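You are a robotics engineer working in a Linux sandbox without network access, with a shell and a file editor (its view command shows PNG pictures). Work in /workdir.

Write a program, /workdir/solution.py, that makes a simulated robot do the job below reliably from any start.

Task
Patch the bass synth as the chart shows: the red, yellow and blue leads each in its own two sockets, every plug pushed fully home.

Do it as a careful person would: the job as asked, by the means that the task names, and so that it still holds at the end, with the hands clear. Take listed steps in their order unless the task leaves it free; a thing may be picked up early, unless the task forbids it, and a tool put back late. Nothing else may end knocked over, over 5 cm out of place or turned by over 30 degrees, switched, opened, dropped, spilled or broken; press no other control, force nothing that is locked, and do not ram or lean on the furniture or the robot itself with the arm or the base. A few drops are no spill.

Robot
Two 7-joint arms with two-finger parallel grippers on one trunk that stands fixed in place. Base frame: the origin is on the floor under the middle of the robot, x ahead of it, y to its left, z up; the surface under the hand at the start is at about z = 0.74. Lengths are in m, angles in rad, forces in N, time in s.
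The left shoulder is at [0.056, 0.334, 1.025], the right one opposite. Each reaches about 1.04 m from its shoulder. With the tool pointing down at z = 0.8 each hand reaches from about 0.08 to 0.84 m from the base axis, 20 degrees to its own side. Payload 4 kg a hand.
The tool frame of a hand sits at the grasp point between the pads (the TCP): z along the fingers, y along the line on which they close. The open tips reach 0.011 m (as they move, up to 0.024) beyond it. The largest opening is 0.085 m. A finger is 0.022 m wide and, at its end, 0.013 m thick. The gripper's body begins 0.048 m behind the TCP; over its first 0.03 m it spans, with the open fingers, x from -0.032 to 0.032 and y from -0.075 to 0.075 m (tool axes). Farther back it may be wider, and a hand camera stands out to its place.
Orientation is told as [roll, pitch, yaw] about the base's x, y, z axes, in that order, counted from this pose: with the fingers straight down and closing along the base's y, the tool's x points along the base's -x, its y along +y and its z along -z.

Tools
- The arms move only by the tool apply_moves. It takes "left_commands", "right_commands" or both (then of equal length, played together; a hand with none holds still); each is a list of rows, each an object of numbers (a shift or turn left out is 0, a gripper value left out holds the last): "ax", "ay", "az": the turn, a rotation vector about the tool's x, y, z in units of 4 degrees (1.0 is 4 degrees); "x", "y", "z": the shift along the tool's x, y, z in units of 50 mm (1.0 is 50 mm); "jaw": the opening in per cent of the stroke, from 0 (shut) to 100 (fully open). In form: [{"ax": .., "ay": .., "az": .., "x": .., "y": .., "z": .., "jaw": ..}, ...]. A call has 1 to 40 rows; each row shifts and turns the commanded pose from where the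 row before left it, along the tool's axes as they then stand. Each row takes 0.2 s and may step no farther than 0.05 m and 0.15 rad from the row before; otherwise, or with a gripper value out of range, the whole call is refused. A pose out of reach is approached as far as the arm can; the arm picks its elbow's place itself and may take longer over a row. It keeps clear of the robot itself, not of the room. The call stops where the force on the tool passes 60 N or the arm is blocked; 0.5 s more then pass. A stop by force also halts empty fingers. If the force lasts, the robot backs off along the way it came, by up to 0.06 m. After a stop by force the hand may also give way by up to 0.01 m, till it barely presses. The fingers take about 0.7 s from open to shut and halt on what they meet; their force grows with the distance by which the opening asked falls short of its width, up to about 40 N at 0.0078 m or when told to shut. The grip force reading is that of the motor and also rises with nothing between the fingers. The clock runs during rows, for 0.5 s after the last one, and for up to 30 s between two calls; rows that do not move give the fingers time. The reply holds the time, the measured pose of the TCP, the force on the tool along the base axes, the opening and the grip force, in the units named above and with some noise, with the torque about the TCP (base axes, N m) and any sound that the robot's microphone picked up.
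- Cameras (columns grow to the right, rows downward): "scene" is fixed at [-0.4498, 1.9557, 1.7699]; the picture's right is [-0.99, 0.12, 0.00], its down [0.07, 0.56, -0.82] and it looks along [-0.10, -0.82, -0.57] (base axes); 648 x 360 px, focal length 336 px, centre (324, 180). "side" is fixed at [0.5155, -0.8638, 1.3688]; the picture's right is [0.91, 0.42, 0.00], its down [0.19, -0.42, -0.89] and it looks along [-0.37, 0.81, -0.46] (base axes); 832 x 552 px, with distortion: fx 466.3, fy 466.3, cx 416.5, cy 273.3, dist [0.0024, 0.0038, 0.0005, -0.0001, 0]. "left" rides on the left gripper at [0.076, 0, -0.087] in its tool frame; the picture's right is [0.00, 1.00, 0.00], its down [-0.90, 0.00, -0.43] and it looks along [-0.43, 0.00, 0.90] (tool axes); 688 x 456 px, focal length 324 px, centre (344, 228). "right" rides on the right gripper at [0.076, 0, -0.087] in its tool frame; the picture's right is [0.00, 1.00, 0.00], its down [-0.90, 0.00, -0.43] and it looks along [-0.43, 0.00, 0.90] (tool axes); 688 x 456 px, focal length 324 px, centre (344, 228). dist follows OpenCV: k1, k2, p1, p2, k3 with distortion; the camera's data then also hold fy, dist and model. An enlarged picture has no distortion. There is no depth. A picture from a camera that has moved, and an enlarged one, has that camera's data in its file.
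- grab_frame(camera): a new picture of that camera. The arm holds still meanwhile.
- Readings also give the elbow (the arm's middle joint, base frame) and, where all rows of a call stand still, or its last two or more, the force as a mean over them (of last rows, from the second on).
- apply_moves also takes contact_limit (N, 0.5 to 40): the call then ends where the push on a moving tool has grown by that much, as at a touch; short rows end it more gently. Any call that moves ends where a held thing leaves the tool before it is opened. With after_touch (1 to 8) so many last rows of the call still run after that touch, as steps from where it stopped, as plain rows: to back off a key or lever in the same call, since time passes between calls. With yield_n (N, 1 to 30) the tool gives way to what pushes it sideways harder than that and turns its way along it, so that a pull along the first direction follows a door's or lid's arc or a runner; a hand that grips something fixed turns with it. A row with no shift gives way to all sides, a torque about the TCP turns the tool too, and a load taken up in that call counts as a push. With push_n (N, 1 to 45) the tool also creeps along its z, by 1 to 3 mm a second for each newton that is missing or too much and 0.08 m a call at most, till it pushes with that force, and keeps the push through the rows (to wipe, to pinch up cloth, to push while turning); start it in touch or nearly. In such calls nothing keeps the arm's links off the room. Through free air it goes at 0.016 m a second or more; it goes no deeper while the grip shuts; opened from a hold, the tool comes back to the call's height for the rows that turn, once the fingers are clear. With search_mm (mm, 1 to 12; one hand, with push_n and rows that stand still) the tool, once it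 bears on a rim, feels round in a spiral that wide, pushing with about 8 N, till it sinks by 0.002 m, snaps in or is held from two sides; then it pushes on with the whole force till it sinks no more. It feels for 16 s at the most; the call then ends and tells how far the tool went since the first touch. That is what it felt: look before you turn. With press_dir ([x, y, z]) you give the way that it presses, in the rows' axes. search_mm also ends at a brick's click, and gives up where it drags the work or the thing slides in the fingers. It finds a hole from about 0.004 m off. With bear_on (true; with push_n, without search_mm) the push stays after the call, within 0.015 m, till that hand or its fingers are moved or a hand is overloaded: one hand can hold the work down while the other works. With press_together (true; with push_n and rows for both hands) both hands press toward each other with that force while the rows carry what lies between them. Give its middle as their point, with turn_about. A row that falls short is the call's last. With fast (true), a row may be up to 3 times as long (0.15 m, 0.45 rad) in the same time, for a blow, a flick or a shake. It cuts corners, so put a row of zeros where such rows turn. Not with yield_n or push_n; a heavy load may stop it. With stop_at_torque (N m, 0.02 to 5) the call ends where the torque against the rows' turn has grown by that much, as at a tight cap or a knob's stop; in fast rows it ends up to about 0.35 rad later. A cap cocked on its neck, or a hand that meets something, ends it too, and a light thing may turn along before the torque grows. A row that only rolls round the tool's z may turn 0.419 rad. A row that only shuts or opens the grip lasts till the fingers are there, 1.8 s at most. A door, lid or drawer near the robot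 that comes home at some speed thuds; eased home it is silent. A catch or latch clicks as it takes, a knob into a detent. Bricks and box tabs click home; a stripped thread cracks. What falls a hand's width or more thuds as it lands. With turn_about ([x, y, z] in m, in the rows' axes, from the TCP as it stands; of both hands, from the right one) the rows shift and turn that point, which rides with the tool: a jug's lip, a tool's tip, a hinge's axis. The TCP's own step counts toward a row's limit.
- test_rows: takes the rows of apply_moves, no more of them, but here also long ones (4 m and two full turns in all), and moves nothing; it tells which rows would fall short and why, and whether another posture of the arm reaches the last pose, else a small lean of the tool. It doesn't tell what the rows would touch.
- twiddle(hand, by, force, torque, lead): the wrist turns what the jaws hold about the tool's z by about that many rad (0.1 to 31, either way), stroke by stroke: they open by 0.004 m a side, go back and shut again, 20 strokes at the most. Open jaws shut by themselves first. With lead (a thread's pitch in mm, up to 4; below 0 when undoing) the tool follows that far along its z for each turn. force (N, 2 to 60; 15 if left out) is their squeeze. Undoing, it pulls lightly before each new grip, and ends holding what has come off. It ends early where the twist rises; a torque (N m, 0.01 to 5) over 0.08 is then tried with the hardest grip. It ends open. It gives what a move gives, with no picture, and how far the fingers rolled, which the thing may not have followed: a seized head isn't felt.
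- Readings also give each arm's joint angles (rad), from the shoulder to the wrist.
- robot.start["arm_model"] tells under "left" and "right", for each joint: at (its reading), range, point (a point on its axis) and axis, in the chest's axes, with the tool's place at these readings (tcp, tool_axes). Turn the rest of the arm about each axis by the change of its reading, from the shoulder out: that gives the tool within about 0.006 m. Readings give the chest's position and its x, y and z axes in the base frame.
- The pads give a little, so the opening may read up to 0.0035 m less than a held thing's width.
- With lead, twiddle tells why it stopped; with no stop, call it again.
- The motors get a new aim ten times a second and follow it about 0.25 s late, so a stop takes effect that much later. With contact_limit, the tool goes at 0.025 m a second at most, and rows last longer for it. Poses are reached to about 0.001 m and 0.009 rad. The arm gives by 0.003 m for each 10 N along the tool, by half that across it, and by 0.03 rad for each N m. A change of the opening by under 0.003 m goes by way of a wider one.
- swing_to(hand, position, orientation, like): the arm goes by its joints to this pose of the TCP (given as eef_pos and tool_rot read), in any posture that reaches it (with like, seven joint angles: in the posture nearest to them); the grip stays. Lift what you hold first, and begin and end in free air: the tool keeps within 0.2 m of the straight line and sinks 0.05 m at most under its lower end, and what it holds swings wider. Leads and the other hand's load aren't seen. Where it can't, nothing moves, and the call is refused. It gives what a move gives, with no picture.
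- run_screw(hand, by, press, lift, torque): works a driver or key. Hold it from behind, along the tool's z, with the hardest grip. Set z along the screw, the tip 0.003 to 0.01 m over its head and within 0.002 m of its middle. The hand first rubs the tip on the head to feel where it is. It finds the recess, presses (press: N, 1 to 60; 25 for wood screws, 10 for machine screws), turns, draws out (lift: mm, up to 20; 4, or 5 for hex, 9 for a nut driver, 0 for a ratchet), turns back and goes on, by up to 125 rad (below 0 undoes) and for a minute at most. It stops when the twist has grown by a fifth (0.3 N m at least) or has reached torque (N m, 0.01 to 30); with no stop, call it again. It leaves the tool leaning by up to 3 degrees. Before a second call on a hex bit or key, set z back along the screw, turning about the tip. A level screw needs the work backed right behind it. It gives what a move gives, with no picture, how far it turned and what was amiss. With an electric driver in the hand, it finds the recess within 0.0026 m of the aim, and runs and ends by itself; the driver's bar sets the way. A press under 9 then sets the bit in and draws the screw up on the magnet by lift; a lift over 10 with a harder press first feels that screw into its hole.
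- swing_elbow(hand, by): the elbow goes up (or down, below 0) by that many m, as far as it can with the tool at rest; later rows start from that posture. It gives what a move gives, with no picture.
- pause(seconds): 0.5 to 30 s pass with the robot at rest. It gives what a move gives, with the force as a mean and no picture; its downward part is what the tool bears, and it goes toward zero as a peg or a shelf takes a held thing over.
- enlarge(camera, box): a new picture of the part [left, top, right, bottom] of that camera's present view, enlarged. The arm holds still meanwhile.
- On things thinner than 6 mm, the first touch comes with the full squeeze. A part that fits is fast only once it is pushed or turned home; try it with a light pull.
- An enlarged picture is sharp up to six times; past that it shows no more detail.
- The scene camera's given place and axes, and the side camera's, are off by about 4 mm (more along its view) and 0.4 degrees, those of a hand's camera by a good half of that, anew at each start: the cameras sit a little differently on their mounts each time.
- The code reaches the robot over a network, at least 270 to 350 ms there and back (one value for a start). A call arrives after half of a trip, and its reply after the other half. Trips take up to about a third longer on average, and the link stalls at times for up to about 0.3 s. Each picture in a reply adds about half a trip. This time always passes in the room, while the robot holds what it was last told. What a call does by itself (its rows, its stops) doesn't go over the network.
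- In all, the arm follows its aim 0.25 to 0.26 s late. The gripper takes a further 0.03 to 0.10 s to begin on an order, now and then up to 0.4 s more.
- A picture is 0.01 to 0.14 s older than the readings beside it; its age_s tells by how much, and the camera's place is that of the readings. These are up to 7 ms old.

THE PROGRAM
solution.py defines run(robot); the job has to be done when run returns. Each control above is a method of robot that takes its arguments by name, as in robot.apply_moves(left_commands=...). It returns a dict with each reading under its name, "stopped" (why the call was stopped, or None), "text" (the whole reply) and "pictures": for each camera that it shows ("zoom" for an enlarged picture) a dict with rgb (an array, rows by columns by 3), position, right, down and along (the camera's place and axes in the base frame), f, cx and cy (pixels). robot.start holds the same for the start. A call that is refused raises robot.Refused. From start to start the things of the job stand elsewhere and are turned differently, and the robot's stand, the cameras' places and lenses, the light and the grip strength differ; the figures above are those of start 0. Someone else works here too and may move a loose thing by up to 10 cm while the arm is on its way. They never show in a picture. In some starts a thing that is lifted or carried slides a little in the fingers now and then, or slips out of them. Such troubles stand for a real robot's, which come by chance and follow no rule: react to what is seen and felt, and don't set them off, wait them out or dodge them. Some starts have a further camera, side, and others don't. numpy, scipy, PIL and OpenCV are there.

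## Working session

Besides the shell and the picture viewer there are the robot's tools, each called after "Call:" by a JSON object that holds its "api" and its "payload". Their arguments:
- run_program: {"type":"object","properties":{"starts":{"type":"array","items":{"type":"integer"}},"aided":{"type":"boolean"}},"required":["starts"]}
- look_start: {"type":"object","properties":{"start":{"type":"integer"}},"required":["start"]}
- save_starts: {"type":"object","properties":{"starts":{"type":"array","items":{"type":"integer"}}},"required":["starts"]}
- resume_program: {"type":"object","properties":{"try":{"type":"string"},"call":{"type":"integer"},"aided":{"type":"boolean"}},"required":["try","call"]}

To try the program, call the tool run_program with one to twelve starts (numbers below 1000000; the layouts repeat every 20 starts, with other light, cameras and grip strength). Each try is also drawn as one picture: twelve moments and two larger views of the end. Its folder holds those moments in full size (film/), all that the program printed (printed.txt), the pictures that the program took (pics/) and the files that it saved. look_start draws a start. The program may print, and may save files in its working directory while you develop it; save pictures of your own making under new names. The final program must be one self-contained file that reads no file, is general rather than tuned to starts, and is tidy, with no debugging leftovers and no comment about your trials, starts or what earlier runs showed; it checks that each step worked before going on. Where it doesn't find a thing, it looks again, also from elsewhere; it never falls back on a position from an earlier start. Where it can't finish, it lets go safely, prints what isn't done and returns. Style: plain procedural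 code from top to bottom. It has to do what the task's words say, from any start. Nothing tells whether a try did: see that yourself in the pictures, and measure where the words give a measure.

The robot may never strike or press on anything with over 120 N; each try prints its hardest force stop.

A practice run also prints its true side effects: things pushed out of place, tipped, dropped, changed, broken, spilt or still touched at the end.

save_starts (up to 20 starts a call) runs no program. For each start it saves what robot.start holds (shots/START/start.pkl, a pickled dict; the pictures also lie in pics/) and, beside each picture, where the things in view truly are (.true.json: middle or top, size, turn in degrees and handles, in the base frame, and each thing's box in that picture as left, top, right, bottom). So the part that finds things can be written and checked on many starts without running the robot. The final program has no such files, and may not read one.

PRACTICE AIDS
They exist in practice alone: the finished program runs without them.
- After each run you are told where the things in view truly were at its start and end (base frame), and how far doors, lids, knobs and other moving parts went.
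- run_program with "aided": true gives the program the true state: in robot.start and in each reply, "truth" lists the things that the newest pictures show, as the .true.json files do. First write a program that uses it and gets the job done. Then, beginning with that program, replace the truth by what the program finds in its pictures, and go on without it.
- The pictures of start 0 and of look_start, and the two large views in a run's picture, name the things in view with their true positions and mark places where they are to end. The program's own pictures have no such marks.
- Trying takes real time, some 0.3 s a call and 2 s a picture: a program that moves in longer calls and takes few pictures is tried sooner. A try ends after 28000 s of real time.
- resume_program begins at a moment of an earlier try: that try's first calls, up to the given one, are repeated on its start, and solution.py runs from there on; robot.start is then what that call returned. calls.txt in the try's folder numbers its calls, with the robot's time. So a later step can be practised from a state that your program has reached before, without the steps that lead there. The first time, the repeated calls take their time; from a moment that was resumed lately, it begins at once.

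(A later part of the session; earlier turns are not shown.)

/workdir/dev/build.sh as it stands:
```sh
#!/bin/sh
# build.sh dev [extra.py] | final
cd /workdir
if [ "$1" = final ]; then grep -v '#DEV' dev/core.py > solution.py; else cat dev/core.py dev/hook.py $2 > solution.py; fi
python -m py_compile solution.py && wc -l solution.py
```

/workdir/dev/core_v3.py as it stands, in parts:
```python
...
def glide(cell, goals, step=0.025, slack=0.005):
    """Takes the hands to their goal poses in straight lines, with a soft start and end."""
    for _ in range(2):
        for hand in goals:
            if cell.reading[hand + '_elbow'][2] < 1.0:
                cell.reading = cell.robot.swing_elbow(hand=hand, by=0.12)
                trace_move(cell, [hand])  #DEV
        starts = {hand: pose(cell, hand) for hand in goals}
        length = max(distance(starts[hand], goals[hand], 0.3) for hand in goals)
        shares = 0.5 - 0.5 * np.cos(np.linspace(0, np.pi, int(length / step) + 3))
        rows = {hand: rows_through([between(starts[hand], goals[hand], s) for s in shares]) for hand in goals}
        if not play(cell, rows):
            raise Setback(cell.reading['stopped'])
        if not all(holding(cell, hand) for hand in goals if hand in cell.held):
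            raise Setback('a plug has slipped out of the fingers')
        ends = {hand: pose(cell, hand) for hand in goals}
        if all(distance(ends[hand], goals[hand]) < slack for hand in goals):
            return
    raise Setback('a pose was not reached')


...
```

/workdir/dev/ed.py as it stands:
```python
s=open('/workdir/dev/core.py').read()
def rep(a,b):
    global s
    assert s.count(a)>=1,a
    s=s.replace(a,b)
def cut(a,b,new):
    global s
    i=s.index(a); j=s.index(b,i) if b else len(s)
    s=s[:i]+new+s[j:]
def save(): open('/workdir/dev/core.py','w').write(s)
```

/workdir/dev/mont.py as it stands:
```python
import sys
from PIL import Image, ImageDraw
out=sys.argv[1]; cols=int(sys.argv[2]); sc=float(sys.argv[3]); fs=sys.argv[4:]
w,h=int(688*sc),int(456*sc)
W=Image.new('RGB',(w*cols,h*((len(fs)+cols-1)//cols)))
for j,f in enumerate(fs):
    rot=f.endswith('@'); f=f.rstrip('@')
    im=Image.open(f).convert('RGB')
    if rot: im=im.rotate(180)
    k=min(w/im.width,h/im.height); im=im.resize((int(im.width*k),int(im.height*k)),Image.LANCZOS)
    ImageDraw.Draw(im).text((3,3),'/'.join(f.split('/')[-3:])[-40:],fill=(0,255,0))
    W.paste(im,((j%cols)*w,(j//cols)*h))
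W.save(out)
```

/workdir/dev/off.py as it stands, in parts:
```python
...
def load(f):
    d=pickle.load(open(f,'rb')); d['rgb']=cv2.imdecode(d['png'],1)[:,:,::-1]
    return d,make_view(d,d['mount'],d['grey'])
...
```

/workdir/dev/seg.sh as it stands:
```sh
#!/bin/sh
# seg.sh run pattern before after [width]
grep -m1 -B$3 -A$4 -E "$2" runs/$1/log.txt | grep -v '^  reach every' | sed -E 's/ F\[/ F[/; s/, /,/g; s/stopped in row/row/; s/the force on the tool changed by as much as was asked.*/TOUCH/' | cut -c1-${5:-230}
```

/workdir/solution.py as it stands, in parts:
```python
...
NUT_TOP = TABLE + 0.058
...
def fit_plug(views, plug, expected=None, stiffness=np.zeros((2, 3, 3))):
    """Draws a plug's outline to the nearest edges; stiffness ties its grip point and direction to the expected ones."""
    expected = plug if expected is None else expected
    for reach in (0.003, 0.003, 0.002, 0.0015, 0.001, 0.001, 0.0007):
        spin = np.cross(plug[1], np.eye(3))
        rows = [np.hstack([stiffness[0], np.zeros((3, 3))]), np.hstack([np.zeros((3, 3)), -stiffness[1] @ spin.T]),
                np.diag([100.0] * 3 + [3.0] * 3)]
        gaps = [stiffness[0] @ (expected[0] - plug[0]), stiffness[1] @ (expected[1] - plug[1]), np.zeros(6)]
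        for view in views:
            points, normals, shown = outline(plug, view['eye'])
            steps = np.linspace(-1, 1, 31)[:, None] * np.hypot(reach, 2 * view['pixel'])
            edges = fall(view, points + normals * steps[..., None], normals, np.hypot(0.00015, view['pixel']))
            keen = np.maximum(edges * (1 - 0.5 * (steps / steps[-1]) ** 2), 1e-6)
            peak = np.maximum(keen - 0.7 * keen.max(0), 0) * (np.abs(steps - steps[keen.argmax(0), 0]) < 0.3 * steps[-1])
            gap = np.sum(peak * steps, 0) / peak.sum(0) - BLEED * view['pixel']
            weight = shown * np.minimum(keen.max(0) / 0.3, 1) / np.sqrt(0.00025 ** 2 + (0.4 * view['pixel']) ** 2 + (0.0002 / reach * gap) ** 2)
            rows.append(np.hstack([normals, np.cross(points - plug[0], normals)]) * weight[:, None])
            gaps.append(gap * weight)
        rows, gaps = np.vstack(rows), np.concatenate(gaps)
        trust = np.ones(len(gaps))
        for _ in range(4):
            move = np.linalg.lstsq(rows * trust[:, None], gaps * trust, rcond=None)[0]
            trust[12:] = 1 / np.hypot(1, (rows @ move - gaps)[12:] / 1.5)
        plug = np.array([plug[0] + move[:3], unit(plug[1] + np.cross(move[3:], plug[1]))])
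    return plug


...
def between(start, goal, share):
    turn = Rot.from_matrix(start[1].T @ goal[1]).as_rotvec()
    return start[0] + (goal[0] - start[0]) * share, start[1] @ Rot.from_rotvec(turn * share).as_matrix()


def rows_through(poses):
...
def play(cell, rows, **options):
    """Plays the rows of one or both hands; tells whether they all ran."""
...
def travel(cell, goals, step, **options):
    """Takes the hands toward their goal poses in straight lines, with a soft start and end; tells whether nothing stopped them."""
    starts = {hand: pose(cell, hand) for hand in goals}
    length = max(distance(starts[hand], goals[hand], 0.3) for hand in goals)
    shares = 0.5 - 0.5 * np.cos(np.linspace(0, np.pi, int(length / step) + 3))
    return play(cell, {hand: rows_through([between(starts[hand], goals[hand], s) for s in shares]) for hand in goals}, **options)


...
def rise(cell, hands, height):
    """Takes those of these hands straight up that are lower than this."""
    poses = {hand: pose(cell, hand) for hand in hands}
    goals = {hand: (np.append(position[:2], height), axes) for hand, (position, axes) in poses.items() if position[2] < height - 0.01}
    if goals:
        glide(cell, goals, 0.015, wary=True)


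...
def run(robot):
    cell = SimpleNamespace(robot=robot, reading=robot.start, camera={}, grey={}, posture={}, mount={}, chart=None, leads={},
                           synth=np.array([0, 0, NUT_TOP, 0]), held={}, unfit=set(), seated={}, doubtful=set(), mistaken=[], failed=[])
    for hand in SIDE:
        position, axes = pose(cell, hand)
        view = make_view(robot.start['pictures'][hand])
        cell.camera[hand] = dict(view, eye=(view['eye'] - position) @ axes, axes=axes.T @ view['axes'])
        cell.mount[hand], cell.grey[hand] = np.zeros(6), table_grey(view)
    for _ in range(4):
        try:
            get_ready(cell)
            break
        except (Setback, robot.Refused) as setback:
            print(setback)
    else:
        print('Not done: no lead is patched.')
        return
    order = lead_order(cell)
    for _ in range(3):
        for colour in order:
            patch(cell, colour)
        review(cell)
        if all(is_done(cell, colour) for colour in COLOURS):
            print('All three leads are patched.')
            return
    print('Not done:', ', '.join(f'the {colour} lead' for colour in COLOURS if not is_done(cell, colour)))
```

```bash
cd /workdir && python - <<'EOF'
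exec(open('dev/ed.py').read())
rep("""            weight = shown * np.minimum(keen.max(0) / 0.3, 1) / np.sqrt(0.00025 ** 2 + (0.4 * view['pixel']) ** 2 + (0.0002 / reach * gap) ** 2)
""", """            doubt = np.sqrt(0.00025 ** 2 + (0.4 * view['pixel']) ** 2 + (0.0002 / reach * gap) ** 2)
            weight = shown * np.minimum(keen.max(0) / 0.3, 1) / doubt
""")
rep('''"""Takes the hands toward their goal poses in straight lines, with a soft start and end; tells whether nothing stopped them."""''',
    '''"""Takes the hands straight toward their goal poses, with a soft start and end; tells whether nothing stopped them."""''')
rep("""    return play(cell, {hand: rows_through([between(starts[hand], goals[hand], s) for s in shares]) for hand in goals}, **options)
""", """    rows = {hand: rows_through([between(starts[hand], goals[hand], s) for s in shares]) for hand in goals}
    return play(cell, rows, **options)
""")
rep("""    goals = {hand: (np.append(position[:2], height), axes) for hand, (position, axes) in poses.items() if position[2] < height - 0.01}
""", """    goals = {hand: (np.append(position[:2], height), axes)
             for hand, (position, axes) in poses.items() if position[2] < height - 0.01}
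""")
rep("""    cell = SimpleNamespace(robot=robot, reading=robot.start, camera={}, grey={}, posture={}, mount={}, chart=None, leads={},
                           synth=np.array([0, 0, NUT_TOP, 0]), held={}, unfit=set(), seated={}, doubtful=set(), mistaken=[], failed=[])
""", """    cell = SimpleNamespace(
        robot=robot, reading=robot.start, camera={}, grey={}, mount={}, posture={},
        synth=np.array([0, 0, NUT_TOP, 0]), chart=None, leads={},
        held={}, unfit=set(),  # The plug in each hand, in tool axes, and the hands that hold theirs badly.
        seated={}, doubtful=set(),  # The colour in each socket, and the sockets whose plug may not be home.
        mistaken=[], failed=[])  # Places where no plug could be taken, and ways to a socket that did not work.
""")
save()
EOF
sh dev/build.sh final && cp solution.py dev/final_v1.py
```

```text
1324 solution.py
```

Call:
{"api": "run_program", "payload": {"starts": [1032,2053,3074,4095,5116,6137,7158,8179,9182,10203,11220,12247]}}

```text
start 1032: the program ran to its end; ended at 688 s after 323 calls; force stops 0; side effects: none; picture: runs/018_start1032/film.png
truly, at the start (base frame, m): patch lead middle [0.262, 0.062, 0.743]; patch plug middle [0.259, 0.238, 0.747], turned 1.0 degrees; patch plug middle [0.264, -0.114, 0.747], turned 1.0 degrees; patch lead middle [0.369, 0.13, 0.743]; patch plug middle [0.369, 0.306, 0.747], turned 0.0 degrees; patch plug middle [0.37, -0.046, 0.747], turned 0.0 degrees; patch lead middle [0.399, 0.008, 0.743]; patch plug middle [0.406, 0.184, 0.747], turned -2.0 degrees; patch plug middle [0.393, -0.168, 0.747], turned -2.0 degrees; bass synth tone knob middle [0.499, 0.148, 0.805], turned to 200.0 degrees (shut 0.0, open 300.0); bass synth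 tune knob middle [0.56, 0.144, 0.805], turned to 150.0 degrees (shut 0.0, open 300.0); bass synth decay knob middle [0.495, 0.086, 0.805], turned to 120.0 degrees (shut 0.0, open 300.0); bass synth rate knob middle [0.557, 0.082, 0.805], turned to 90.0 degrees (shut 0.0, open 300.0); bass synth middle [0.531, 0.018, 0.769], turned -93.0 degrees; diffuser block middle [0.506, -0.325, 0.78], turned -93.0 degrees; diffuser block middle [0.578, -0.33, 0.78], turned -94.0 degrees
truly, at the end (base frame, m): patch lead middle [0.502, 0.01, 0.909]; patch plug middle [0.528, 0.016, 0.807], turned 91.0 degrees; patch plug middle [0.482, 0.019, 0.807], turned 10.0 degrees; patch lead middle [0.504, -0.06, 0.907]; patch plug middle [0.479, -0.022, 0.807], turned 89.0 degrees; patch plug middle [0.52, -0.107, 0.807], turned 75.0 degrees; patch lead middle [0.543, -0.08, 0.884]; patch plug middle [0.571, -0.028, 0.807], turned 95.0 degrees; patch plug middle [0.477, -0.064, 0.807], turned 74.0 degrees; diffuser block middle [0.434, -0.327, 0.78], turned -92.0 degrees; diffuser block middle [0.362, -0.326, 0.78], turned -92.0 degrees; diffuser block middle [0.506, -0.325, 0.78], turned -93.0 degrees; diffuser block middle [0.434, -0.41, 0.755], turned -93.0 degrees; diffuser block middle [0.29, -0.327, 0.78], turned -86.0 degrees; diffuser block middle [0.362, -0.406, 0.755], turned -90.0 degrees; diffuser block middle [0.506, -0.407, 0.755], turned -91.0 degrees
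truly, parts that move: bass synth tone knob turns from 0 (shut) to 300 (open) degrees: 200 at the start, 200 to 200 on the way, 200 at the end; bass synth tune knob turns from 0 (shut) to 300 (open) degrees: 150 at the start, 150 to 150 on the way, 150 at the end; bass synth decay knob turns from 0 (shut) to 300 (open) degrees: 120 at the start, 120 to 120 on the way, 120 at the end; bass synth rate knob turns from 0 (shut) to 300 (open) degrees: 90 at the start, 90 to 90 on the way, 90 at the end
All three leads are patched.

start 2053: the program ran to its end; ended at 696 s after 319 calls; force stops 0; side effects: none; picture: runs/018_start2053/film.png
truly, at the start (base frame, m): patch lead middle [0.276, 0.015, 0.743]; patch plug middle [0.285, 0.191, 0.747], turned -3.0 degrees; patch plug middle [0.268, -0.161, 0.747], turned -3.0 degrees; patch lead middle [0.352, 0.021, 0.743]; patch plug middle [0.348, 0.197, 0.747], turned 1.0 degrees; patch plug middle [0.356, -0.155, 0.747], turned 1.0 degrees; patch lead middle [0.413, 0.089, 0.743]; patch plug middle [0.415, 0.265, 0.747], turned -1.0 degrees; patch plug middle [0.41, -0.087, 0.747], turned -1.0 degrees; bass synth tone knob middle [0.534, 0.077, 0.805], turned to 200.0 degrees (shut 0.0, open 300.0); diffuser block middle [0.506, -0.425, 0.78], turned -93.0 degrees; bass synth decay knob middle [0.528, 0.015, 0.805], turned to 120.0 degrees (shut 0.0, open 300.0); diffuser block middle [0.434, -0.427, 0.78], turned -92.0 degrees; bass synth tune knob middle [0.595, 0.071, 0.805], turned to 150.0 degrees (shut 0.0, open 300.0); diffuser block middle [0.578, -0.43, 0.78], turned -94.0 degrees; diffuser block middle [0.362, -0.426, 0.78], turned -92.0 degrees
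truly, at the end (base frame, m): patch lead middle [0.525, -0.071, 0.905]; patch plug middle [0.558, -0.056, 0.807], turned 82.0 degrees; patch plug middle [0.513, -0.052, 0.807], turned -10.0 degrees; patch lead middle [0.533, -0.143, 0.907]; patch plug middle [0.509, -0.092, 0.807], turned 100.0 degrees; patch plug middle [0.547, -0.179, 0.807], turned 61.0 degrees; patch lead middle [0.551, -0.132, 0.906]; patch plug middle [0.601, -0.101, 0.807], turned 105.0 degrees; patch plug middle [0.505, -0.133, 0.807], turned 59.0 degrees; diffuser block middle [0.434, -0.427, 0.78], turned -92.0 degrees; diffuser block middle [0.362, -0.426, 0.78], turned -92.0 degrees; diffuser block middle [0.506, -0.425, 0.78], turned -93.0 degrees; diffuser block middle [0.29, -0.427, 0.78], turned -86.0 degrees; demo tin middle [0.395, 0.44, 0.748], turned -90.0 degrees; strap lock box middle [0.485, 0.44, 0.749], turned -86.0 degrees; diffuser block middle [0.578, -0.43, 0.78], turned -94.0 degrees
truly, parts that move: bass synth tone knob turns from 0 (shut) to 300 (open) degrees: 200 at the start, 200 to 200 on the way, 200 at the end; bass synth decay knob turns from 0 (shut) to 300 (open) degrees: 120 at the start, 120 to 120 on the way, 120 at the end; bass synth tune knob turns from 0 (shut) to 300 (open) degrees: 150 at the start, 150 to 150 on the way, 150 at the end; bass synth rate knob turns from 0 (shut) to 300 (open) degrees: 90 at the start, 90 to 90 on the way, 90 at the end
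All three leads are patched.

start 3074: the program ran to its end; ended at 650 s after 313 calls; force stops 0; side effects: none; picture: runs/018_start3074/film.png
truly, at the start (base frame, m): patch lead middle [0.362, 0.083, 0.744]; patch plug middle [0.374, 0.259, 0.747], turned -4.0 degrees; patch plug middle [0.341, -0.091, 0.747], turned 24.0 degrees; patch lead middle [0.359, -0.014, 0.744]; patch plug middle [0.38, 0.16, 0.747], turned -1.0 degrees; patch plug middle [0.338, -0.189, 0.747], turned 172.0 degrees; patch lead middle [0.461, -0.036, 0.743]; patch plug middle [0.491, 0.138, 0.747], turned -10.0 degrees; patch plug middle [0.43, -0.209, 0.747], turned -10.0 degrees; bass synth tone knob middle [0.58, 0.127, 0.805], turned to 200.0 degrees (shut 0.0, open 300.0); diffuser block middle [0.412, -0.376, 0.78], turned -92.0 degrees; diffuser block middle [0.34, -0.377, 0.78], turned -86.0 degrees; diffuser block middle [0.484, -0.377, 0.78], turned -92.0 degrees; bass synth decay knob middle [0.584, 0.065, 0.805], turned to 120.0 degrees (shut 0.0, open 300.0); bass synth tune knob middle [0.642, 0.131, 0.805], turned to 150.0 degrees (shut 0.0, open 300.0); diffuser block middle [0.556, -0.375, 0.78], turned -93.0 degrees
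truly, at the end (base frame, m): patch lead middle [0.594, -0.022, 0.905]; patch plug middle [0.624, 0.0, 0.807], turned 117.0 degrees; patch plug middle [0.578, -0.003, 0.807], turned -9.0 degrees; patch lead middle [0.615, -0.08, 0.908]; patch plug middle [0.581, -0.044, 0.807], turned 90.0 degrees; patch plug middle [0.631, -0.123, 0.807], turned 86.0 degrees; patch lead middle [0.63, -0.072, 0.906]; patch plug middle [0.673, -0.038, 0.807], turned 95.0 degrees; patch plug middle [0.583, -0.085, 0.807], turned 66.0 degrees; diffuser block middle [0.412, -0.376, 0.78], turned -92.0 degrees; diffuser block middle [0.484, -0.377, 0.78], turned -92.0 degrees; diffuser block middle [0.34, -0.377, 0.78], turned -86.0 degrees; diffuser block middle [0.556, -0.375, 0.78], turned -93.0 degrees; diffuser block middle [0.412, -0.455, 0.755], turned -90.0 degrees; diffuser block middle [0.484, -0.46, 0.755], turned -93.0 degrees; diffuser block middle [0.34, -0.457, 0.755], turned -91.0 degrees
truly, parts that move: bass synth tone knob turns from 0 (shut) to 300 (open) degrees: 200 at the start, 200 to 200 on the way, 200 at the end; bass synth decay knob turns from 0 (shut) to 300 (open) degrees: 120 at the start, 120 to 120 on the way, 120 at the end; bass synth tune knob turns from 0 (shut) to 300 (open) degrees: 150 at the start, 150 to 150 on the way, 150 at the end; bass synth rate knob turns from 0 (shut) to 300 (open) degrees: 90 at the start, 90 to 90 on the way, 90 at the end
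All three leads are patched.

start 4095: the program ran to its end; ended at 731 s after 343 calls; force stops 0; side effects: none; picture: runs/018_start4095/film.png
truly, at the start (base frame, m): patch lead middle [0.278, -0.023, 0.743]; patch plug middle [0.277, 0.153, 0.747], turned 0.0 degrees; patch lead middle [0.329, -0.04, 0.743]; patch plug middle [0.336, 0.135, 0.747], turned -3.0 degrees; patch plug middle [0.321, -0.216, 0.747], turned -3.0 degrees; patch lead middle [0.376, -0.031, 0.743]; patch plug middle [0.382, 0.145, 0.747], turned -2.0 degrees; patch plug middle [0.369, -0.207, 0.747], turned -2.0 degrees; bass synth tone knob middle [0.499, 0.092, 0.805], turned to 200.0 degrees (shut 0.0, open 300.0); bass synth decay knob middle [0.492, 0.03, 0.805], turned to 120.0 degrees (shut 0.0, open 300.0); diffuser block middle [0.506, -0.375, 0.78], turned -93.0 degrees; bass synth tune knob middle [0.56, 0.085, 0.805], turned to 150.0 degrees (shut 0.0, open 300.0); diffuser block middle [0.434, -0.377, 0.78], turned -92.0 degrees; bass synth rate knob middle [0.554, 0.023, 0.805], turned to 90.0 degrees (shut 0.0, open 300.0); diffuser block middle [0.578, -0.38, 0.78], turned -94.0 degrees; diffuser block middle [0.362, -0.376, 0.78], turned -92.0 degrees
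truly, at the end (base frame, m): patch lead middle [0.494, -0.054, 0.908]; patch plug middle [0.522, -0.041, 0.807], turned 114.0 degrees; patch plug middle [0.476, -0.037, 0.807], turned -24.0 degrees; patch lead middle [0.499, -0.13, 0.906]; patch plug middle [0.472, -0.077, 0.807], turned 116.0 degrees; patch plug middle [0.509, -0.164, 0.807], turned 55.0 degrees; patch lead middle [0.508, -0.081, 0.901]; patch plug middle [0.563, -0.087, 0.807], turned 104.0 degrees; patch plug middle [0.467, -0.118, 0.807], turned 61.0 degrees; diffuser block middle [0.434, -0.377, 0.78], turned -92.0 degrees; diffuser block middle [0.362, -0.376, 0.78], turned -92.0 degrees; diffuser block middle [0.506, -0.375, 0.78], turned -93.0 degrees; diffuser block middle [0.29, -0.377, 0.78], turned -86.0 degrees; diffuser block middle [0.434, -0.46, 0.755], turned -93.0 degrees; diffuser block middle [0.578, -0.38, 0.78], turned -94.0 degrees; diffuser block middle [0.362, -0.456, 0.755], turned -90.0 degrees
truly, parts that move: bass synth tone knob turns from 0 (shut) to 300 (open) degrees: 200 at the start, 200 to 200 on the way, 200 at the end; bass synth decay knob turns from 0 (shut) to 300 (open) degrees: 120 at the start, 120 to 120 on the way, 120 at the end; bass synth tune knob turns from 0 (shut) to 300 (open) degrees: 150 at the start, 150 to 150 on the way, 150 at the end; bass synth rate knob turns from 0 (shut) to 300 (open) degrees: 90 at the start, 90 to 90 on the way, 90 at the end
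All three leads are patched.

start 5116: the program ran to its end; ended at 723 s after 339 calls; force stops 0; side effects: none; picture: runs/018_start5116/film.png
truly, at the start (base frame, m): patch lead middle [0.343, 0.035, 0.743]; patch plug middle [0.329, 0.21, 0.747], turned 4.0 degrees; patch plug middle [0.356, -0.141, 0.747], turned 4.0 degrees; patch lead middle [0.416, 0.007, 0.743]; patch plug middle [0.413, 0.183, 0.747], turned 1.0 degrees; patch plug middle [0.419, -0.169, 0.747], turned 1.0 degrees; patch lead middle [0.488, 0.112, 0.743]; patch plug middle [0.485, 0.288, 0.747], turned 1.0 degrees; patch plug middle [0.491, -0.064, 0.747], turned 1.0 degrees; bass synth tone knob middle [0.56, 0.207, 0.805], turned to 200.0 degrees (shut 0.0, open 300.0); bass synth decay knob middle [0.565, 0.146, 0.805], turned to 120.0 degrees (shut 0.0, open 300.0); bass synth tune knob middle [0.621, 0.213, 0.805], turned to 150.0 degrees (shut 0.0, open 300.0); bass synth rate knob middle [0.627, 0.151, 0.805], turned to 90.0 degrees (shut 0.0, open 300.0); bass synth middle [0.61, 0.083, 0.769], turned -85.0 degrees; diffuser block middle [0.412, -0.326, 0.78], turned -92.0 degrees; diffuser block middle [0.484, -0.327, 0.78], turned -92.0 degrees
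truly, at the end (base frame, m): patch lead middle [0.576, 0.059, 0.905]; patch plug middle [0.607, 0.081, 0.807], turned 101.0 degrees; patch plug middle [0.562, 0.077, 0.807], turned -1.0 degrees; patch lead middle [0.602, -0.01, 0.906]; patch plug middle [0.565, 0.036, 0.807], turned 130.0 degrees; patch plug middle [0.618, -0.042, 0.807], turned 63.0 degrees; patch lead middle [0.61, 0.033, 0.906]; patch plug middle [0.657, 0.044, 0.807], turned 102.0 degrees; patch plug middle [0.568, -0.005, 0.807], turned 64.0 degrees; diffuser block middle [0.412, -0.326, 0.78], turned -92.0 degrees; diffuser block middle [0.484, -0.327, 0.78], turned -92.0 degrees; diffuser block middle [0.34, -0.327, 0.78], turned -86.0 degrees; diffuser block middle [0.412, -0.406, 0.755], turned -90.0 degrees; diffuser block middle [0.484, -0.41, 0.755], turned -93.0 degrees; diffuser block middle [0.556, -0.325, 0.78], turned -93.0 degrees; diffuser block middle [0.34, -0.408, 0.755], turned -91.0 degrees
truly, parts that move: bass synth tone knob turns from 0 (shut) to 300 (open) degrees: 200 at the start, 200 to 200 on the way, 200 at the end; bass synth decay knob turns from 0 (shut) to 300 (open) degrees: 120 at the start, 120 to 120 on the way, 120 at the end; bass synth tune knob turns from 0 (shut) to 300 (open) degrees: 150 at the start, 150 to 150 on the way, 150 at the end; bass synth rate knob turns from 0 (shut) to 300 (open) degrees: 90 at the start, 90 to 90 on the way, 90 at the end
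All three leads are patched.

start 6137: the program ran to its end; ended at 815 s after 355 calls; force stops 0; side effects: none; picture: runs/018_start6137/film.png
truly, at the start (base frame, m): patch lead middle [0.289, -0.097, 0.743]; patch plug middle [0.319, 0.077, 0.747], turned -10.0 degrees; patch plug middle [0.26, -0.27, 0.747], turned -10.0 degrees; patch lead middle [0.352, -0.089, 0.743]; patch plug middle [0.364, 0.087, 0.747], turned -4.0 degrees; patch plug middle [0.339, -0.265, 0.747], turned -4.0 degrees; patch lead middle [0.401, -0.08, 0.743]; patch plug middle [0.41, 0.096, 0.747], turned -3.0 degrees; patch plug middle [0.392, -0.256, 0.747], turned -3.0 degrees; bass synth tone knob middle [0.494, 0.011, 0.805], turned to 200.0 degrees (shut 0.0, open 300.0); bass synth tune knob middle [0.556, 0.011, 0.805], turned to 150.0 degrees (shut 0.0, open 300.0); bass synth decay knob middle [0.494, -0.051, 0.805], turned to 120.0 degrees (shut 0.0, open 300.0); diffuser block middle [0.434, -0.477, 0.78], turned -92.0 degrees; diffuser block middle [0.362, -0.476, 0.78], turned -92.0 degrees; diffuser block middle [0.506, -0.475, 0.78], turned -93.0 degrees; bass synth rate knob middle [0.556, -0.051, 0.805], turned to 90.0 degrees (shut 0.0, open 300.0)
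truly, at the end (base frame, m): patch lead middle [0.512, -0.13, 0.909]; patch plug middle [0.484, -0.118, 0.807], turned 135.0 degrees; patch plug middle [0.53, -0.119, 0.807], turned 58.0 degrees; patch lead middle [0.522, -0.195, 0.905]; patch plug middle [0.484, -0.159, 0.807], turned 168.0 degrees; patch plug middle [0.53, -0.242, 0.807], turned 73.0 degrees; patch lead middle [0.533, -0.164, 0.906]; patch plug middle [0.576, -0.16, 0.807], turned 67.0 degrees; patch plug middle [0.484, -0.201, 0.807], turned 63.0 degrees; diffuser block middle [0.434, -0.477, 0.78], turned -92.0 degrees; diffuser block middle [0.362, -0.476, 0.78], turned -92.0 degrees; demo tin middle [0.395, 0.39, 0.748], turned -90.0 degrees; diffuser block middle [0.506, -0.475, 0.78], turned -93.0 degrees; strap lock box middle [0.485, 0.39, 0.749], turned -86.0 degrees; harmonica box middle [0.31, 0.39, 0.751], turned -93.0 degrees; diffuser block middle [0.29, -0.477, 0.78], turned -86.0 degrees
truly, parts that move: bass synth tone knob turns from 0 (shut) to 300 (open) degrees: 200 at the start, 200 to 200 on the way, 200 at the end; bass synth tune knob turns from 0 (shut) to 300 (open) degrees: 150 at the start, 150 to 150 on the way, 150 at the end; bass synth decay knob turns from 0 (shut) to 300 (open) degrees: 120 at the start, 120 to 120 on the way, 120 at the end; bass synth rate knob turns from 0 (shut) to 300 (open) degrees: 90 at the start, 90 to 90 on the way, 90 at the end
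All three leads are patched.

start 7158: the program ran to its end; ended at 665 s after 309 calls; force stops 0; side effects: none; picture: runs/018_start7158/film.png
truly, at the start (base frame, m): patch lead middle [0.332, 0.079, 0.743]; patch plug middle [0.353, 0.254, 0.747], turned -7.0 degrees; patch plug middle [0.31, -0.096, 0.747], turned -7.0 degrees; patch lead middle [0.404, 0.026, 0.743]; patch plug middle [0.416, 0.202, 0.747], turned -4.0 degrees; patch plug middle [0.392, -0.149, 0.747], turned -4.0 degrees; patch lead middle [0.446, 0.018, 0.743]; patch plug middle [0.46, 0.194, 0.747], turned -5.0 degrees; patch plug middle [0.432, -0.157, 0.747], turned -5.0 degrees; diffuser block middle [0.484, -0.327, 0.78], turned -92.0 degrees; diffuser block middle [0.556, -0.325, 0.78], turned -93.0 degrees; diffuser block middle [0.412, -0.326, 0.78], turned -92.0 degrees; diffuser block middle [0.628, -0.33, 0.78], turned -94.0 degrees; diffuser block middle [0.34, -0.327, 0.78], turned -86.0 degrees; diffuser block middle [0.484, -0.41, 0.755], turned -93.0 degrees; diffuser block middle [0.556, -0.407, 0.755], turned -91.0 degrees
truly, at the end (base frame, m): patch lead middle [0.571, 0.054, 0.905]; patch plug middle [0.604, 0.069, 0.807], turned 106.0 degrees; patch plug middle [0.559, 0.079, 0.807], turned -21.0 degrees; patch lead middle [0.569, 0.001, 0.907]; patch plug middle [0.55, 0.039, 0.807], turned 91.0 degrees; patch plug middle [0.577, -0.051, 0.807], turned 74.0 degrees; patch lead middle [0.589, 0.018, 0.907]; patch plug middle [0.64, 0.019, 0.807], turned 94.0 degrees; patch plug middle [0.541, -0.001, 0.807], turned 75.0 degrees; diffuser block middle [0.412, -0.326, 0.78], turned -92.0 degrees; diffuser block middle [0.484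, -0.327, 0.78], turned -92.0 degrees; diffuser block middle [0.34, -0.327, 0.78], turned -86.0 degrees; diffuser block middle [0.412, -0.405, 0.755], turned -90.0 degrees; diffuser block middle [0.556, -0.325, 0.78], turned -93.0 degrees; diffuser block middle [0.34, -0.407, 0.755], turned -91.0 degrees; bass synth tone knob middle [0.597, 0.204, 0.805], turned to 200.0 degrees (shut 0.0, open 300.0)
truly, parts that move: bass synth tone knob turns from 0 (shut) to 300 (open) degrees: 200 at the start, 200 to 200 on the way, 200 at the end; bass synth rate knob turns from 0 (shut) to 300 (open) degrees: 90 at the start, 90 to 90 on the way, 90 at the end; bass synth decay knob turns from 0 (shut) to 300 (open) degrees: 120 at the start, 120 to 120 on the way, 120 at the end; bass synth tune knob turns from 0 (shut) to 300 (open) degrees: 150 at the start, 150 to 150 on the way, 150 at the end
All three leads are patched.

start 8179: the program ran to its end; ended at 1077 s after 513 calls; force stops 0; side effects: none; picture: runs/018_start8179/film.png
truly, at the start (base frame, m): patch lead middle [0.416, 0.088, 0.743]; patch plug middle [0.464, 0.258, 0.747], turned 169.0 degrees; patch plug middle [0.349, -0.075, 0.747], turned -24.0 degrees; patch lead middle [0.405, 0.041, 0.745]; patch plug middle [0.365, 0.212, 0.746], turned 14.0 degrees; patch plug middle [0.432, -0.132, 0.746], turned -175.0 degrees; patch lead middle [0.543, 0.094, 0.743]; patch plug middle [0.598, 0.262, 0.747], turned 162.0 degrees; patch plug middle [0.488, -0.073, 0.747], turned -18.0 degrees; diffuser block middle [0.484, -0.427, 0.78], turned -92.0 degrees; diffuser block middle [0.556, -0.425, 0.78], turned -93.0 degrees; diffuser block middle [0.412, -0.426, 0.78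], turned -92.0 degrees; bass synth tone knob middle [0.568, 0.05, 0.806], turned to 200.0 degrees (shut 0.0, open 300.0); bass synth decay knob middle [0.569, -0.012, 0.806], turned to 120.0 degrees (shut 0.0, open 300.0); bass synth middle [0.609, -0.077, 0.769], turned -90.0 degrees; bass synth tune knob middle [0.63, 0.051, 0.806], turned to 150.0 degrees (shut 0.0, open 300.0)
truly, at the end (base frame, m): patch lead middle [0.588, -0.081, 0.91]; patch plug middle [0.613, -0.074, 0.807], turned 84.0 degrees; patch plug middle [0.566, -0.072, 0.807], turned 7.0 degrees; patch lead middle [0.59, -0.148, 0.906]; patch plug middle [0.565, -0.113, 0.807], turned 82.0 degrees; patch plug middle [0.607, -0.197, 0.807], turned 89.0 degrees; patch lead middle [0.56, 0.105, 0.744]; patch plug middle [0.613, 0.274, 0.746], turned -11.0 degrees; patch plug middle [0.493, -0.059, 0.747], turned 161.0 degrees; diffuser block middle [0.412, -0.426, 0.78], turned -92.0 degrees; diffuser block middle [0.484, -0.427, 0.78], turned -92.0 degrees; diffuser block middle [0.34, -0.427, 0.78], turned -86.0 degrees; diffuser block middle [0.556, -0.425, 0.78], turned -93.0 degrees; demo tin middle [0.445, 0.44, 0.748], turned -90.0 degrees; harmonica box middle [0.36, 0.44, 0.751], turned -93.0 degrees; diffuser block middle [0.412, -0.505, 0.755], turned -90.0 degrees
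truly, parts that move: bass synth tone knob turns from 0 (shut) to 300 (open) degrees: 200 at the start, 200 to 200 on the way, 200 at the end; bass synth decay knob turns from 0 (shut) to 300 (open) degrees: 120 at the start, 120 to 120 on the way, 120 at the end; bass synth tune knob turns from 0 (shut) to 300 (open) degrees: 150 at the start, 150 to 150 on the way, 150 at the end; bass synth rate knob turns from 0 (shut) to 300 (open) degrees: 90 at the start, 90 to 90 on the way, 90 at the end
blue lead: something is in the way
blue lead: something is in the way
blue lead: something is in the way
blue lead: something is in the way
blue lead: something is in the way
blue lead: something is in the way
blue lead: something is in the way
blue lead: something is in the way
blue lead: something is in the way
blue lead: something is in the way
blue lead: something is in the way
blue lead: something is in the way
blue lead: something is in the way
blue lead: something is in the way
blue lead: something is in the way
blue lead: something is in the way
blue lead: something is in the way
blue lead: something is in the way
blue lead: something is in the way
blue lead: something is in the way
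blue lead: something is in the way
blue lead: something is in the way
blue lead: something is in the way
blue lead: something is in the way
blue lead: something is in the way
blue lead: something is in the way
blue lead: something is in the way
blue lead: something is in the way
blue lead: something is in the way
blue lead: something is in the way
blue lead: something is in the way
blue lead: something is in the way
blue lead: something is in the way
blue lead: something is in the way
blue lead: something is in the way
blue lead: something is in the way
blue lead: something is in the way
blue lead: something is in the way
blue lead: something is in the way
blue lead: something is in the way
blue lead: something is in the way
blue lead: something is in the way
blue lead: something is in the way
blue lead: something is in the way
blue lead: something is in the way
blue lead: something is in the way
blue lead: something is in the way
blue lead: something is in the way
blue lead: something is in the way
blue lead: something is in the way
blue lead: something is in the way
Not done: the blue lead

start 9182: the program ran to its end; ended at 760 s after 350 calls; force stops 0; side effects: none; picture: runs/018_start9182/film.png
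truly, at the start (base frame, m): patch lead middle [0.301, -0.024, 0.743]; patch plug middle [0.311, 0.151, 0.747], turned -3.0 degrees; patch plug middle [0.29, -0.2, 0.747], turned -3.0 degrees; patch lead middle [0.347, -0.089, 0.743]; patch plug middle [0.352, 0.087, 0.747], turned -2.0 degrees; patch plug middle [0.342, -0.265, 0.747], turned -2.0 degrees; patch lead middle [0.429, -0.037, 0.743]; patch plug middle [0.424, 0.139, 0.747], turned 2.0 degrees; patch plug middle [0.435, -0.213, 0.747], turned 2.0 degrees; bass synth tone knob middle [0.529, 0.102, 0.805], turned to 200.0 degrees (shut 0.0, open 300.0); bass synth tune knob middle [0.591, 0.095, 0.805], turned to 150.0 degrees (shut 0.0, open 300.0); bass synth decay knob middle [0.523, 0.04, 0.805], turned to 120.0 degrees (shut 0.0, open 300.0); bass synth rate knob middle [0.584, 0.033, 0.805], turned to 90.0 degrees (shut 0.0, open 300.0); diffuser block middle [0.434, -0.427, 0.78], turned -92.0 degrees; diffuser block middle [0.506, -0.425, 0.78], turned -93.0 degrees; bass synth middle [0.556, -0.03, 0.769], turned -96.0 degrees
truly, at the end (base frame, m): patch lead middle [0.529, -0.037, 0.909]; patch plug middle [0.553, -0.032, 0.807], turned 91.0 degrees; patch plug middle [0.507, -0.027, 0.807], turned 4.0 degrees; patch lead middle [0.524, -0.085, 0.886]; patch plug middle [0.503, -0.068, 0.807], turned 93.0 degrees; patch plug middle [0.54, -0.154, 0.807], turned 74.0 degrees; patch lead middle [0.548, -0.065, 0.899]; patch plug middle [0.594, -0.077, 0.807], turned 87.0 degrees; patch plug middle [0.498, -0.109, 0.807], turned 86.0 degrees; diffuser block middle [0.434, -0.427, 0.78], turned -92.0 degrees; diffuser block middle [0.362, -0.426, 0.78], turned -92.0 degrees; diffuser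 block middle [0.506, -0.425, 0.78], turned -93.0 degrees; diffuser block middle [0.29, -0.427, 0.78], turned -86.0 degrees; demo tin middle [0.395, 0.44, 0.748], turned -90.0 degrees; strap lock box middle [0.485, 0.44, 0.749], turned -86.0 degrees; diffuser block middle [0.578, -0.43, 0.78], turned -94.0 degrees
truly, parts that move: bass synth tone knob turns from 0 (shut) to 300 (open) degrees: 200 at the start, 200 to 200 on the way, 200 at the end; bass synth tune knob turns from 0 (shut) to 300 (open) degrees: 150 at the start, 150 to 150 on the way, 150 at the end; bass synth decay knob turns from 0 (shut) to 300 (open) degrees: 120 at the start, 120 to 120 on the way, 120 at the end; bass synth rate knob turns from 0 (shut) to 300 (open) degrees: 90 at the start, 90 to 90 on the way, 90 at the end
blue lead: the blue plug could not be taken
All three leads are patched.

start 10203: the program ran to its end; ended at 712 s after 338 calls; force stops 0; side effects: none; picture: runs/018_start10203/film.png
truly, at the start (base frame, m): patch lead middle [0.366, 0.061, 0.743]; patch plug middle [0.362, 0.237, 0.747], turned -179.0 degrees; patch plug middle [0.374, -0.115, 0.747], turned 3.0 degrees; patch lead middle [0.396, -0.05, 0.743]; patch plug middle [0.416, 0.125, 0.747], turned -4.0 degrees; patch plug middle [0.366, -0.224, 0.747], turned 169.0 degrees; patch lead middle [0.46, 0.044, 0.743]; patch plug middle [0.478, 0.219, 0.747], turned -6.0 degrees; patch plug middle [0.442, -0.132, 0.747], turned -6.0 degrees; bass synth tone knob middle [0.527, 0.099, 0.805], turned to 200.0 degrees (shut 0.0, open 300.0); bass synth decay knob middle [0.524, 0.037, 0.805], turned to 120.0 degrees (shut 0.0, open 300.0); bass synth tune knob middle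 [0.589, 0.096, 0.805], turned to 150.0 degrees (shut 0.0, open 300.0); bass synth rate knob middle [0.586, 0.034, 0.805], turned to 90.0 degrees (shut 0.0, open 300.0); diffuser block middle [0.484, -0.427, 0.78], turned -92.0 degrees; diffuser block middle [0.556, -0.425, 0.78], turned -93.0 degrees; diffuser block middle [0.412, -0.426, 0.78], turned -92.0 degrees
truly, at the end (base frame, m): patch lead middle [0.526, -0.052, 0.905]; patch plug middle [0.559, -0.033, 0.807], turned 104.0 degrees; patch plug middle [0.512, -0.031, 0.807], turned -12.0 degrees; patch lead middle [0.539, -0.113, 0.908]; patch plug middle [0.511, -0.072, 0.807], turned 88.0 degrees; patch plug middle [0.554, -0.156, 0.807], turned 78.0 degrees; patch lead middle [0.555, -0.109, 0.906]; patch plug middle [0.603, -0.075, 0.807], turned 107.0 degrees; patch plug middle [0.509, -0.113, 0.807], turned 62.0 degrees; diffuser block middle [0.412, -0.426, 0.78], turned -92.0 degrees; diffuser block middle [0.484, -0.427, 0.78], turned -92.0 degrees; diffuser block middle [0.34, -0.427, 0.78], turned -86.0 degrees; diffuser block middle [0.556, -0.425, 0.78], turned -93.0 degrees; demo tin middle [0.445, 0.44, 0.748], turned -90.0 degrees; harmonica box middle [0.36, 0.44, 0.751], turned -93.0 degrees; diffuser block middle [0.412, -0.505, 0.755], turned -90.0 degrees
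truly, parts that move: bass synth tone knob turns from 0 (shut) to 300 (open) degrees: 200 at the start, 200 to 200 on the way, 200 at the end; bass synth decay knob turns from 0 (shut) to 300 (open) degrees: 120 at the start, 120 to 120 on the way, 120 at the end; bass synth tune knob turns from 0 (shut) to 300 (open) degrees: 150 at the start, 150 to 150 on the way, 150 at the end; bass synth rate knob turns from 0 (shut) to 300 (open) degrees: 90 at the start, 90 to 90 on the way, 90 at the end
All three leads are patched.

start 11220: the program ran to its end; ended at 731 s after 332 calls; force stops 0; side effects: none; picture: runs/018_start11220/film.png
truly, at the start (base frame, m): patch lead middle [0.293, 0.153, 0.743]; patch plug middle [0.258, 0.326, 0.747], turned 11.0 degrees; patch plug middle [0.329, -0.019, 0.747], turned 11.0 degrees; patch lead middle [0.349, 0.017, 0.743]; patch plug middle [0.329, 0.192, 0.747], turned 7.0 degrees; patch plug middle [0.369, -0.158, 0.747], turned 7.0 degrees; patch lead middle [0.413, 0.15, 0.743]; patch plug middle [0.439, 0.324, 0.747], turned -9.0 degrees; patch plug middle [0.386, -0.024, 0.747], turned -9.0 degrees; bass synth tone knob middle [0.477, 0.177, 0.805], turned to 200.0 degrees (shut 0.0, open 300.0); bass synth tune knob middle [0.539, 0.179, 0.805], turned to 150.0 degrees (shut 0.0, open 300.0); bass synth decay knob middle [0.479, 0.115, 0.805], turned to 120.0 degrees (shut 0.0, open 300.0); diffuser block middle [0.434, -0.327, 0.78], turned -92.0 degrees; bass synth rate knob middle [0.541, 0.117, 0.805], turned to 90.0 degrees (shut 0.0, open 300.0); diffuser block middle [0.506, -0.325, 0.78], turned -93.0 degrees; diffuser block middle [0.362, -0.326, 0.78], turned -92.0 degrees
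truly, at the end (base frame, m): patch lead middle [0.491, 0.033, 0.908]; patch plug middle [0.518, 0.048, 0.807], turned 94.0 degrees; patch plug middle [0.472, 0.047, 0.807], turned -24.0 degrees; patch lead middle [0.502, -0.043, 0.906]; patch plug middle [0.473, 0.006, 0.807], turned 106.0 degrees; patch plug middle [0.521, -0.075, 0.807], turned 57.0 degrees; patch lead middle [0.52, -0.016, 0.909]; patch plug middle [0.565, 0.009, 0.807], turned 112.0 degrees; patch plug middle [0.474, -0.035, 0.807], turned 56.0 degrees; diffuser block middle [0.434, -0.327, 0.78], turned -92.0 degrees; diffuser block middle [0.362, -0.326, 0.78], turned -92.0 degrees; diffuser block middle [0.506, -0.325, 0.78], turned -93.0 degrees; diffuser block middle [0.434, -0.41, 0.755], turned -93.0 degrees; diffuser block middle [0.29, -0.327, 0.78], turned -86.0 degrees; diffuser block middle [0.362, -0.406, 0.755], turned -90.0 degrees; diffuser block middle [0.506, -0.407, 0.755], turned -91.0 degrees
truly, parts that move: bass synth tone knob turns from 0 (shut) to 300 (open) degrees: 200 at the start, 200 to 200 on the way, 200 at the end; bass synth tune knob turns from 0 (shut) to 300 (open) degrees: 150 at the start, 150 to 150 on the way, 150 at the end; bass synth decay knob turns from 0 (shut) to 300 (open) degrees: 120 at the start, 120 to 120 on the way, 120 at the end; bass synth rate knob turns from 0 (shut) to 300 (open) degrees: 90 at the start, 90 to 90 on the way, 90 at the end
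All three leads are patched.

start 12247: the program ran to its end; ended at 683 s after 315 calls; force stops 0; side effects: none; picture: runs/018_start12247/film.png
truly, at the start (base frame, m): patch lead middle [0.399, 0.006, 0.743]; patch plug middle [0.375, 0.18, 0.747], turned -172.0 degrees; patch plug middle [0.422, -0.169, 0.747], turned 8.0 degrees; patch lead middle [0.414, 0.096, 0.745]; patch plug middle [0.444, 0.269, 0.746], turned 169.0 degrees; patch plug middle [0.38, -0.077, 0.747], turned -8.0 degrees; patch lead middle [0.488, 0.065, 0.743]; patch plug middle [0.482, 0.241, 0.747], turned 2.0 degrees; patch plug middle [0.494, -0.111, 0.747], turned 2.0 degrees; bass synth tone knob middle [0.63, 0.172, 0.805], turned to 200.0 degrees (shut 0.0, open 300.0); bass synth decay knob middle [0.618, 0.111, 0.805], turned to 120.0 degrees (shut 0.0, open 300.0); bass synth tune knob middle [0.691, 0.159, 0.805], turned to 150.0 degrees (shut 0.0, open 300.0); bass synth rate knob middle [0.678, 0.099, 0.805], turned to 90.0 degrees (shut 0.0, open 300.0); diffuser block middle [0.462, -0.326, 0.78], turned -92.0 degrees; diffuser block middle [0.39, -0.327, 0.78], turned -86.0 degrees; demo tin middle [0.495, 0.54, 0.748], turned -90.0 degrees
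truly, at the end (base frame, m): patch lead middle [0.607, 0.022, 0.905]; patch plug middle [0.641, 0.037, 0.807], turned 106.0 degrees; patch plug middle [0.595, 0.046, 0.807], turned -16.0 degrees; patch lead middle [0.608, -0.05, 0.907]; patch plug middle [0.587, 0.006, 0.807], turned 121.0 degrees; patch plug middle [0.617, -0.084, 0.807], turned 50.0 degrees; patch lead middle [0.625, -0.04, 0.905]; patch plug middle [0.678, -0.012, 0.807], turned 107.0 degrees; patch plug middle [0.579, -0.035, 0.807], turned 62.0 degrees; diffuser block middle [0.39, -0.327, 0.78], turned -86.0 degrees; diffuser block middle [0.462, -0.326, 0.78], turned -92.0 degrees; diffuser block middle [0.534, -0.327, 0.78], turned -92.0 degrees; diffuser block middle [0.39, -0.408, 0.755], turned -91.0 degrees; diffuser block middle [0.462, -0.406, 0.755], turned -90.0 degrees; diffuser block middle [0.534, -0.41, 0.755], turned -93.0 degrees; diffuser block middle [0.606, -0.325, 0.78], turned -93.0 degrees
truly, parts that move: bass synth tone knob turns from 0 (shut) to 300 (open) degrees: 200 at the start, 200 to 200 on the way, 200 at the end; bass synth decay knob turns from 0 (shut) to 300 (open) degrees: 120 at the start, 120 to 120 on the way, 120 at the end; bass synth tune knob turns from 0 (shut) to 300 (open) degrees: 150 at the start, 150 to 150 on the way, 150 at the end; bass synth rate knob turns from 0 (shut) to 300 (open) degrees: 90 at the start, 90 to 90 on the way, 90 at the end
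All three leads are patched.
```

```bash
cd /workdir && ls runs/018_start8179/pics | grep png | head -24 | tr '\n' ' '; sed -n '36,46p' runs/018_start8179/calls.txt | cut -c1-220; echo; sh dev/seg.sh 014_start19 "== step.*blue held \((l|r)" 3 3 170 | sed -E 's/ q\[[^]]*\]//g'; cd runs/018_start8179/pics; python ../../../dev/mont.py /tmp/m.png 2 0.8 000_left.png $(ls *zoom.png | sed -n '8p;10p') $(ls *_left.png | sed -n '2p')
```

```text
000_left.png 000_right.png 000_scene.png 000_side.png 006_right.png 009_zoom.png 011_zoom.png 014_zoom.png 019_zoom.png 022_zoom.png 024_zoom.png 027_zoom.png 032_left.png 033_right.png 039_zoom.png 042_zoom.png 047_zoom.png 057_right.png 061_right.png 070_right.png 074_right.png 081_right.png 088_right.png 100_right.png 36 96.2 s apply_moves
37 98.5 s apply_moves
38 99.6 s apply_moves
39 100.9 s apply_moves
40 103.7 s apply_moves
41 106.1 s apply_moves
42 106.5 s grab_frame
43 111.2 s apply_moves
44 114.0 s apply_moves
45 114.3 s grab_frame
46 119.2 s apply_moves
```

View /tmp/m.png

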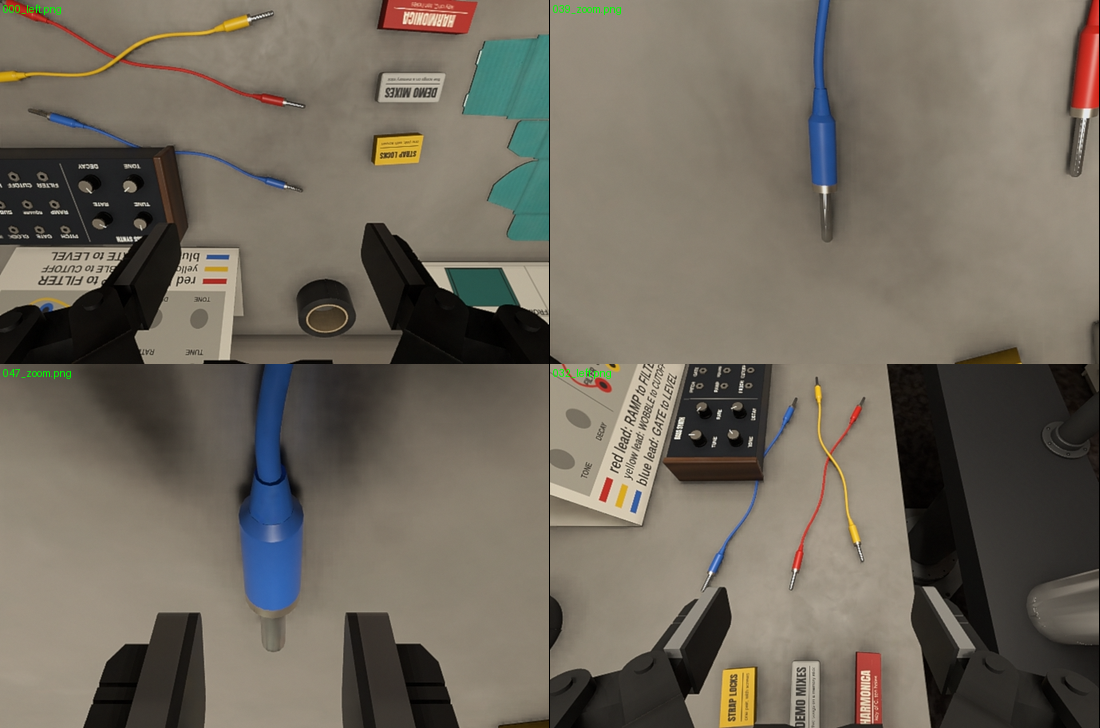

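```bash
cd /workdir && grep -n "^== step" runs/014_start19/log.txt | head -3; grep -E "^~|FIT sight|^plugs|calib" runs/014_start19/log.txt | sed -E 's/ q\[[^]]*\]//g; s/, /,/g' | grep -E "calib|plugs|hand_over|set_jaw" | head -10 | cut -c1-210; python - <<'EOF'
import pickle,glob
last=None
for f in sorted(glob.glob('/workdir/runs/014_start19/v*.pkl')):
    d=pickle.load(open(f,'rb'))
    k=[t['centre'] for t in d['truth'] if 'tone' in t['name']]
    if k and k!=last: print(f[-8:],d['caller'],k); last=k
EOF
```

```text
~20.5 #5 glide<calibrate<get_ready R [0.5988,-0.2669,0.8905] F[0.0,0.5,0.9] o0.0853 e1.01 
[v002 right calibrate]
~24.5 #7 glide<calibrate<get_ready R [0.5917,-0.1765,0.9503] F[-0.6,0.7,-1.2] o0.0853 e1.26 
[v003 right calibrate]
~28.1 #9 glide<calibrate<get_ready R [0.5321,-0.1915,0.9284] F[-1.0,0.5,0.5] o0.0853 e1.39 
[v004 right calibrate]
calib right [2.0,0.6,0.2,-1.4,-0.0,-3.4] [606.1,-80.3,798.5,9.2] rms 0.168 (12,11,12)
~38.6 #13 glide<calibrate<get_ready L [0.6026,-0.0146,0.891] F[-0.1,0.0,-0.7] o0.0854 e1.06 
[v005 left calibrate]
~42.6 #15 glide<calibrate<get_ready L [0.5931,-0.1088,0.952] F[-0.5,-0.1,-0.3] o0.0854 e1.24 
v003.pkl calibrate [[0.568, 0.05, 0.806]]
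v014.pkl sight_plug [[0.568, 0.057, 0.805]]
```

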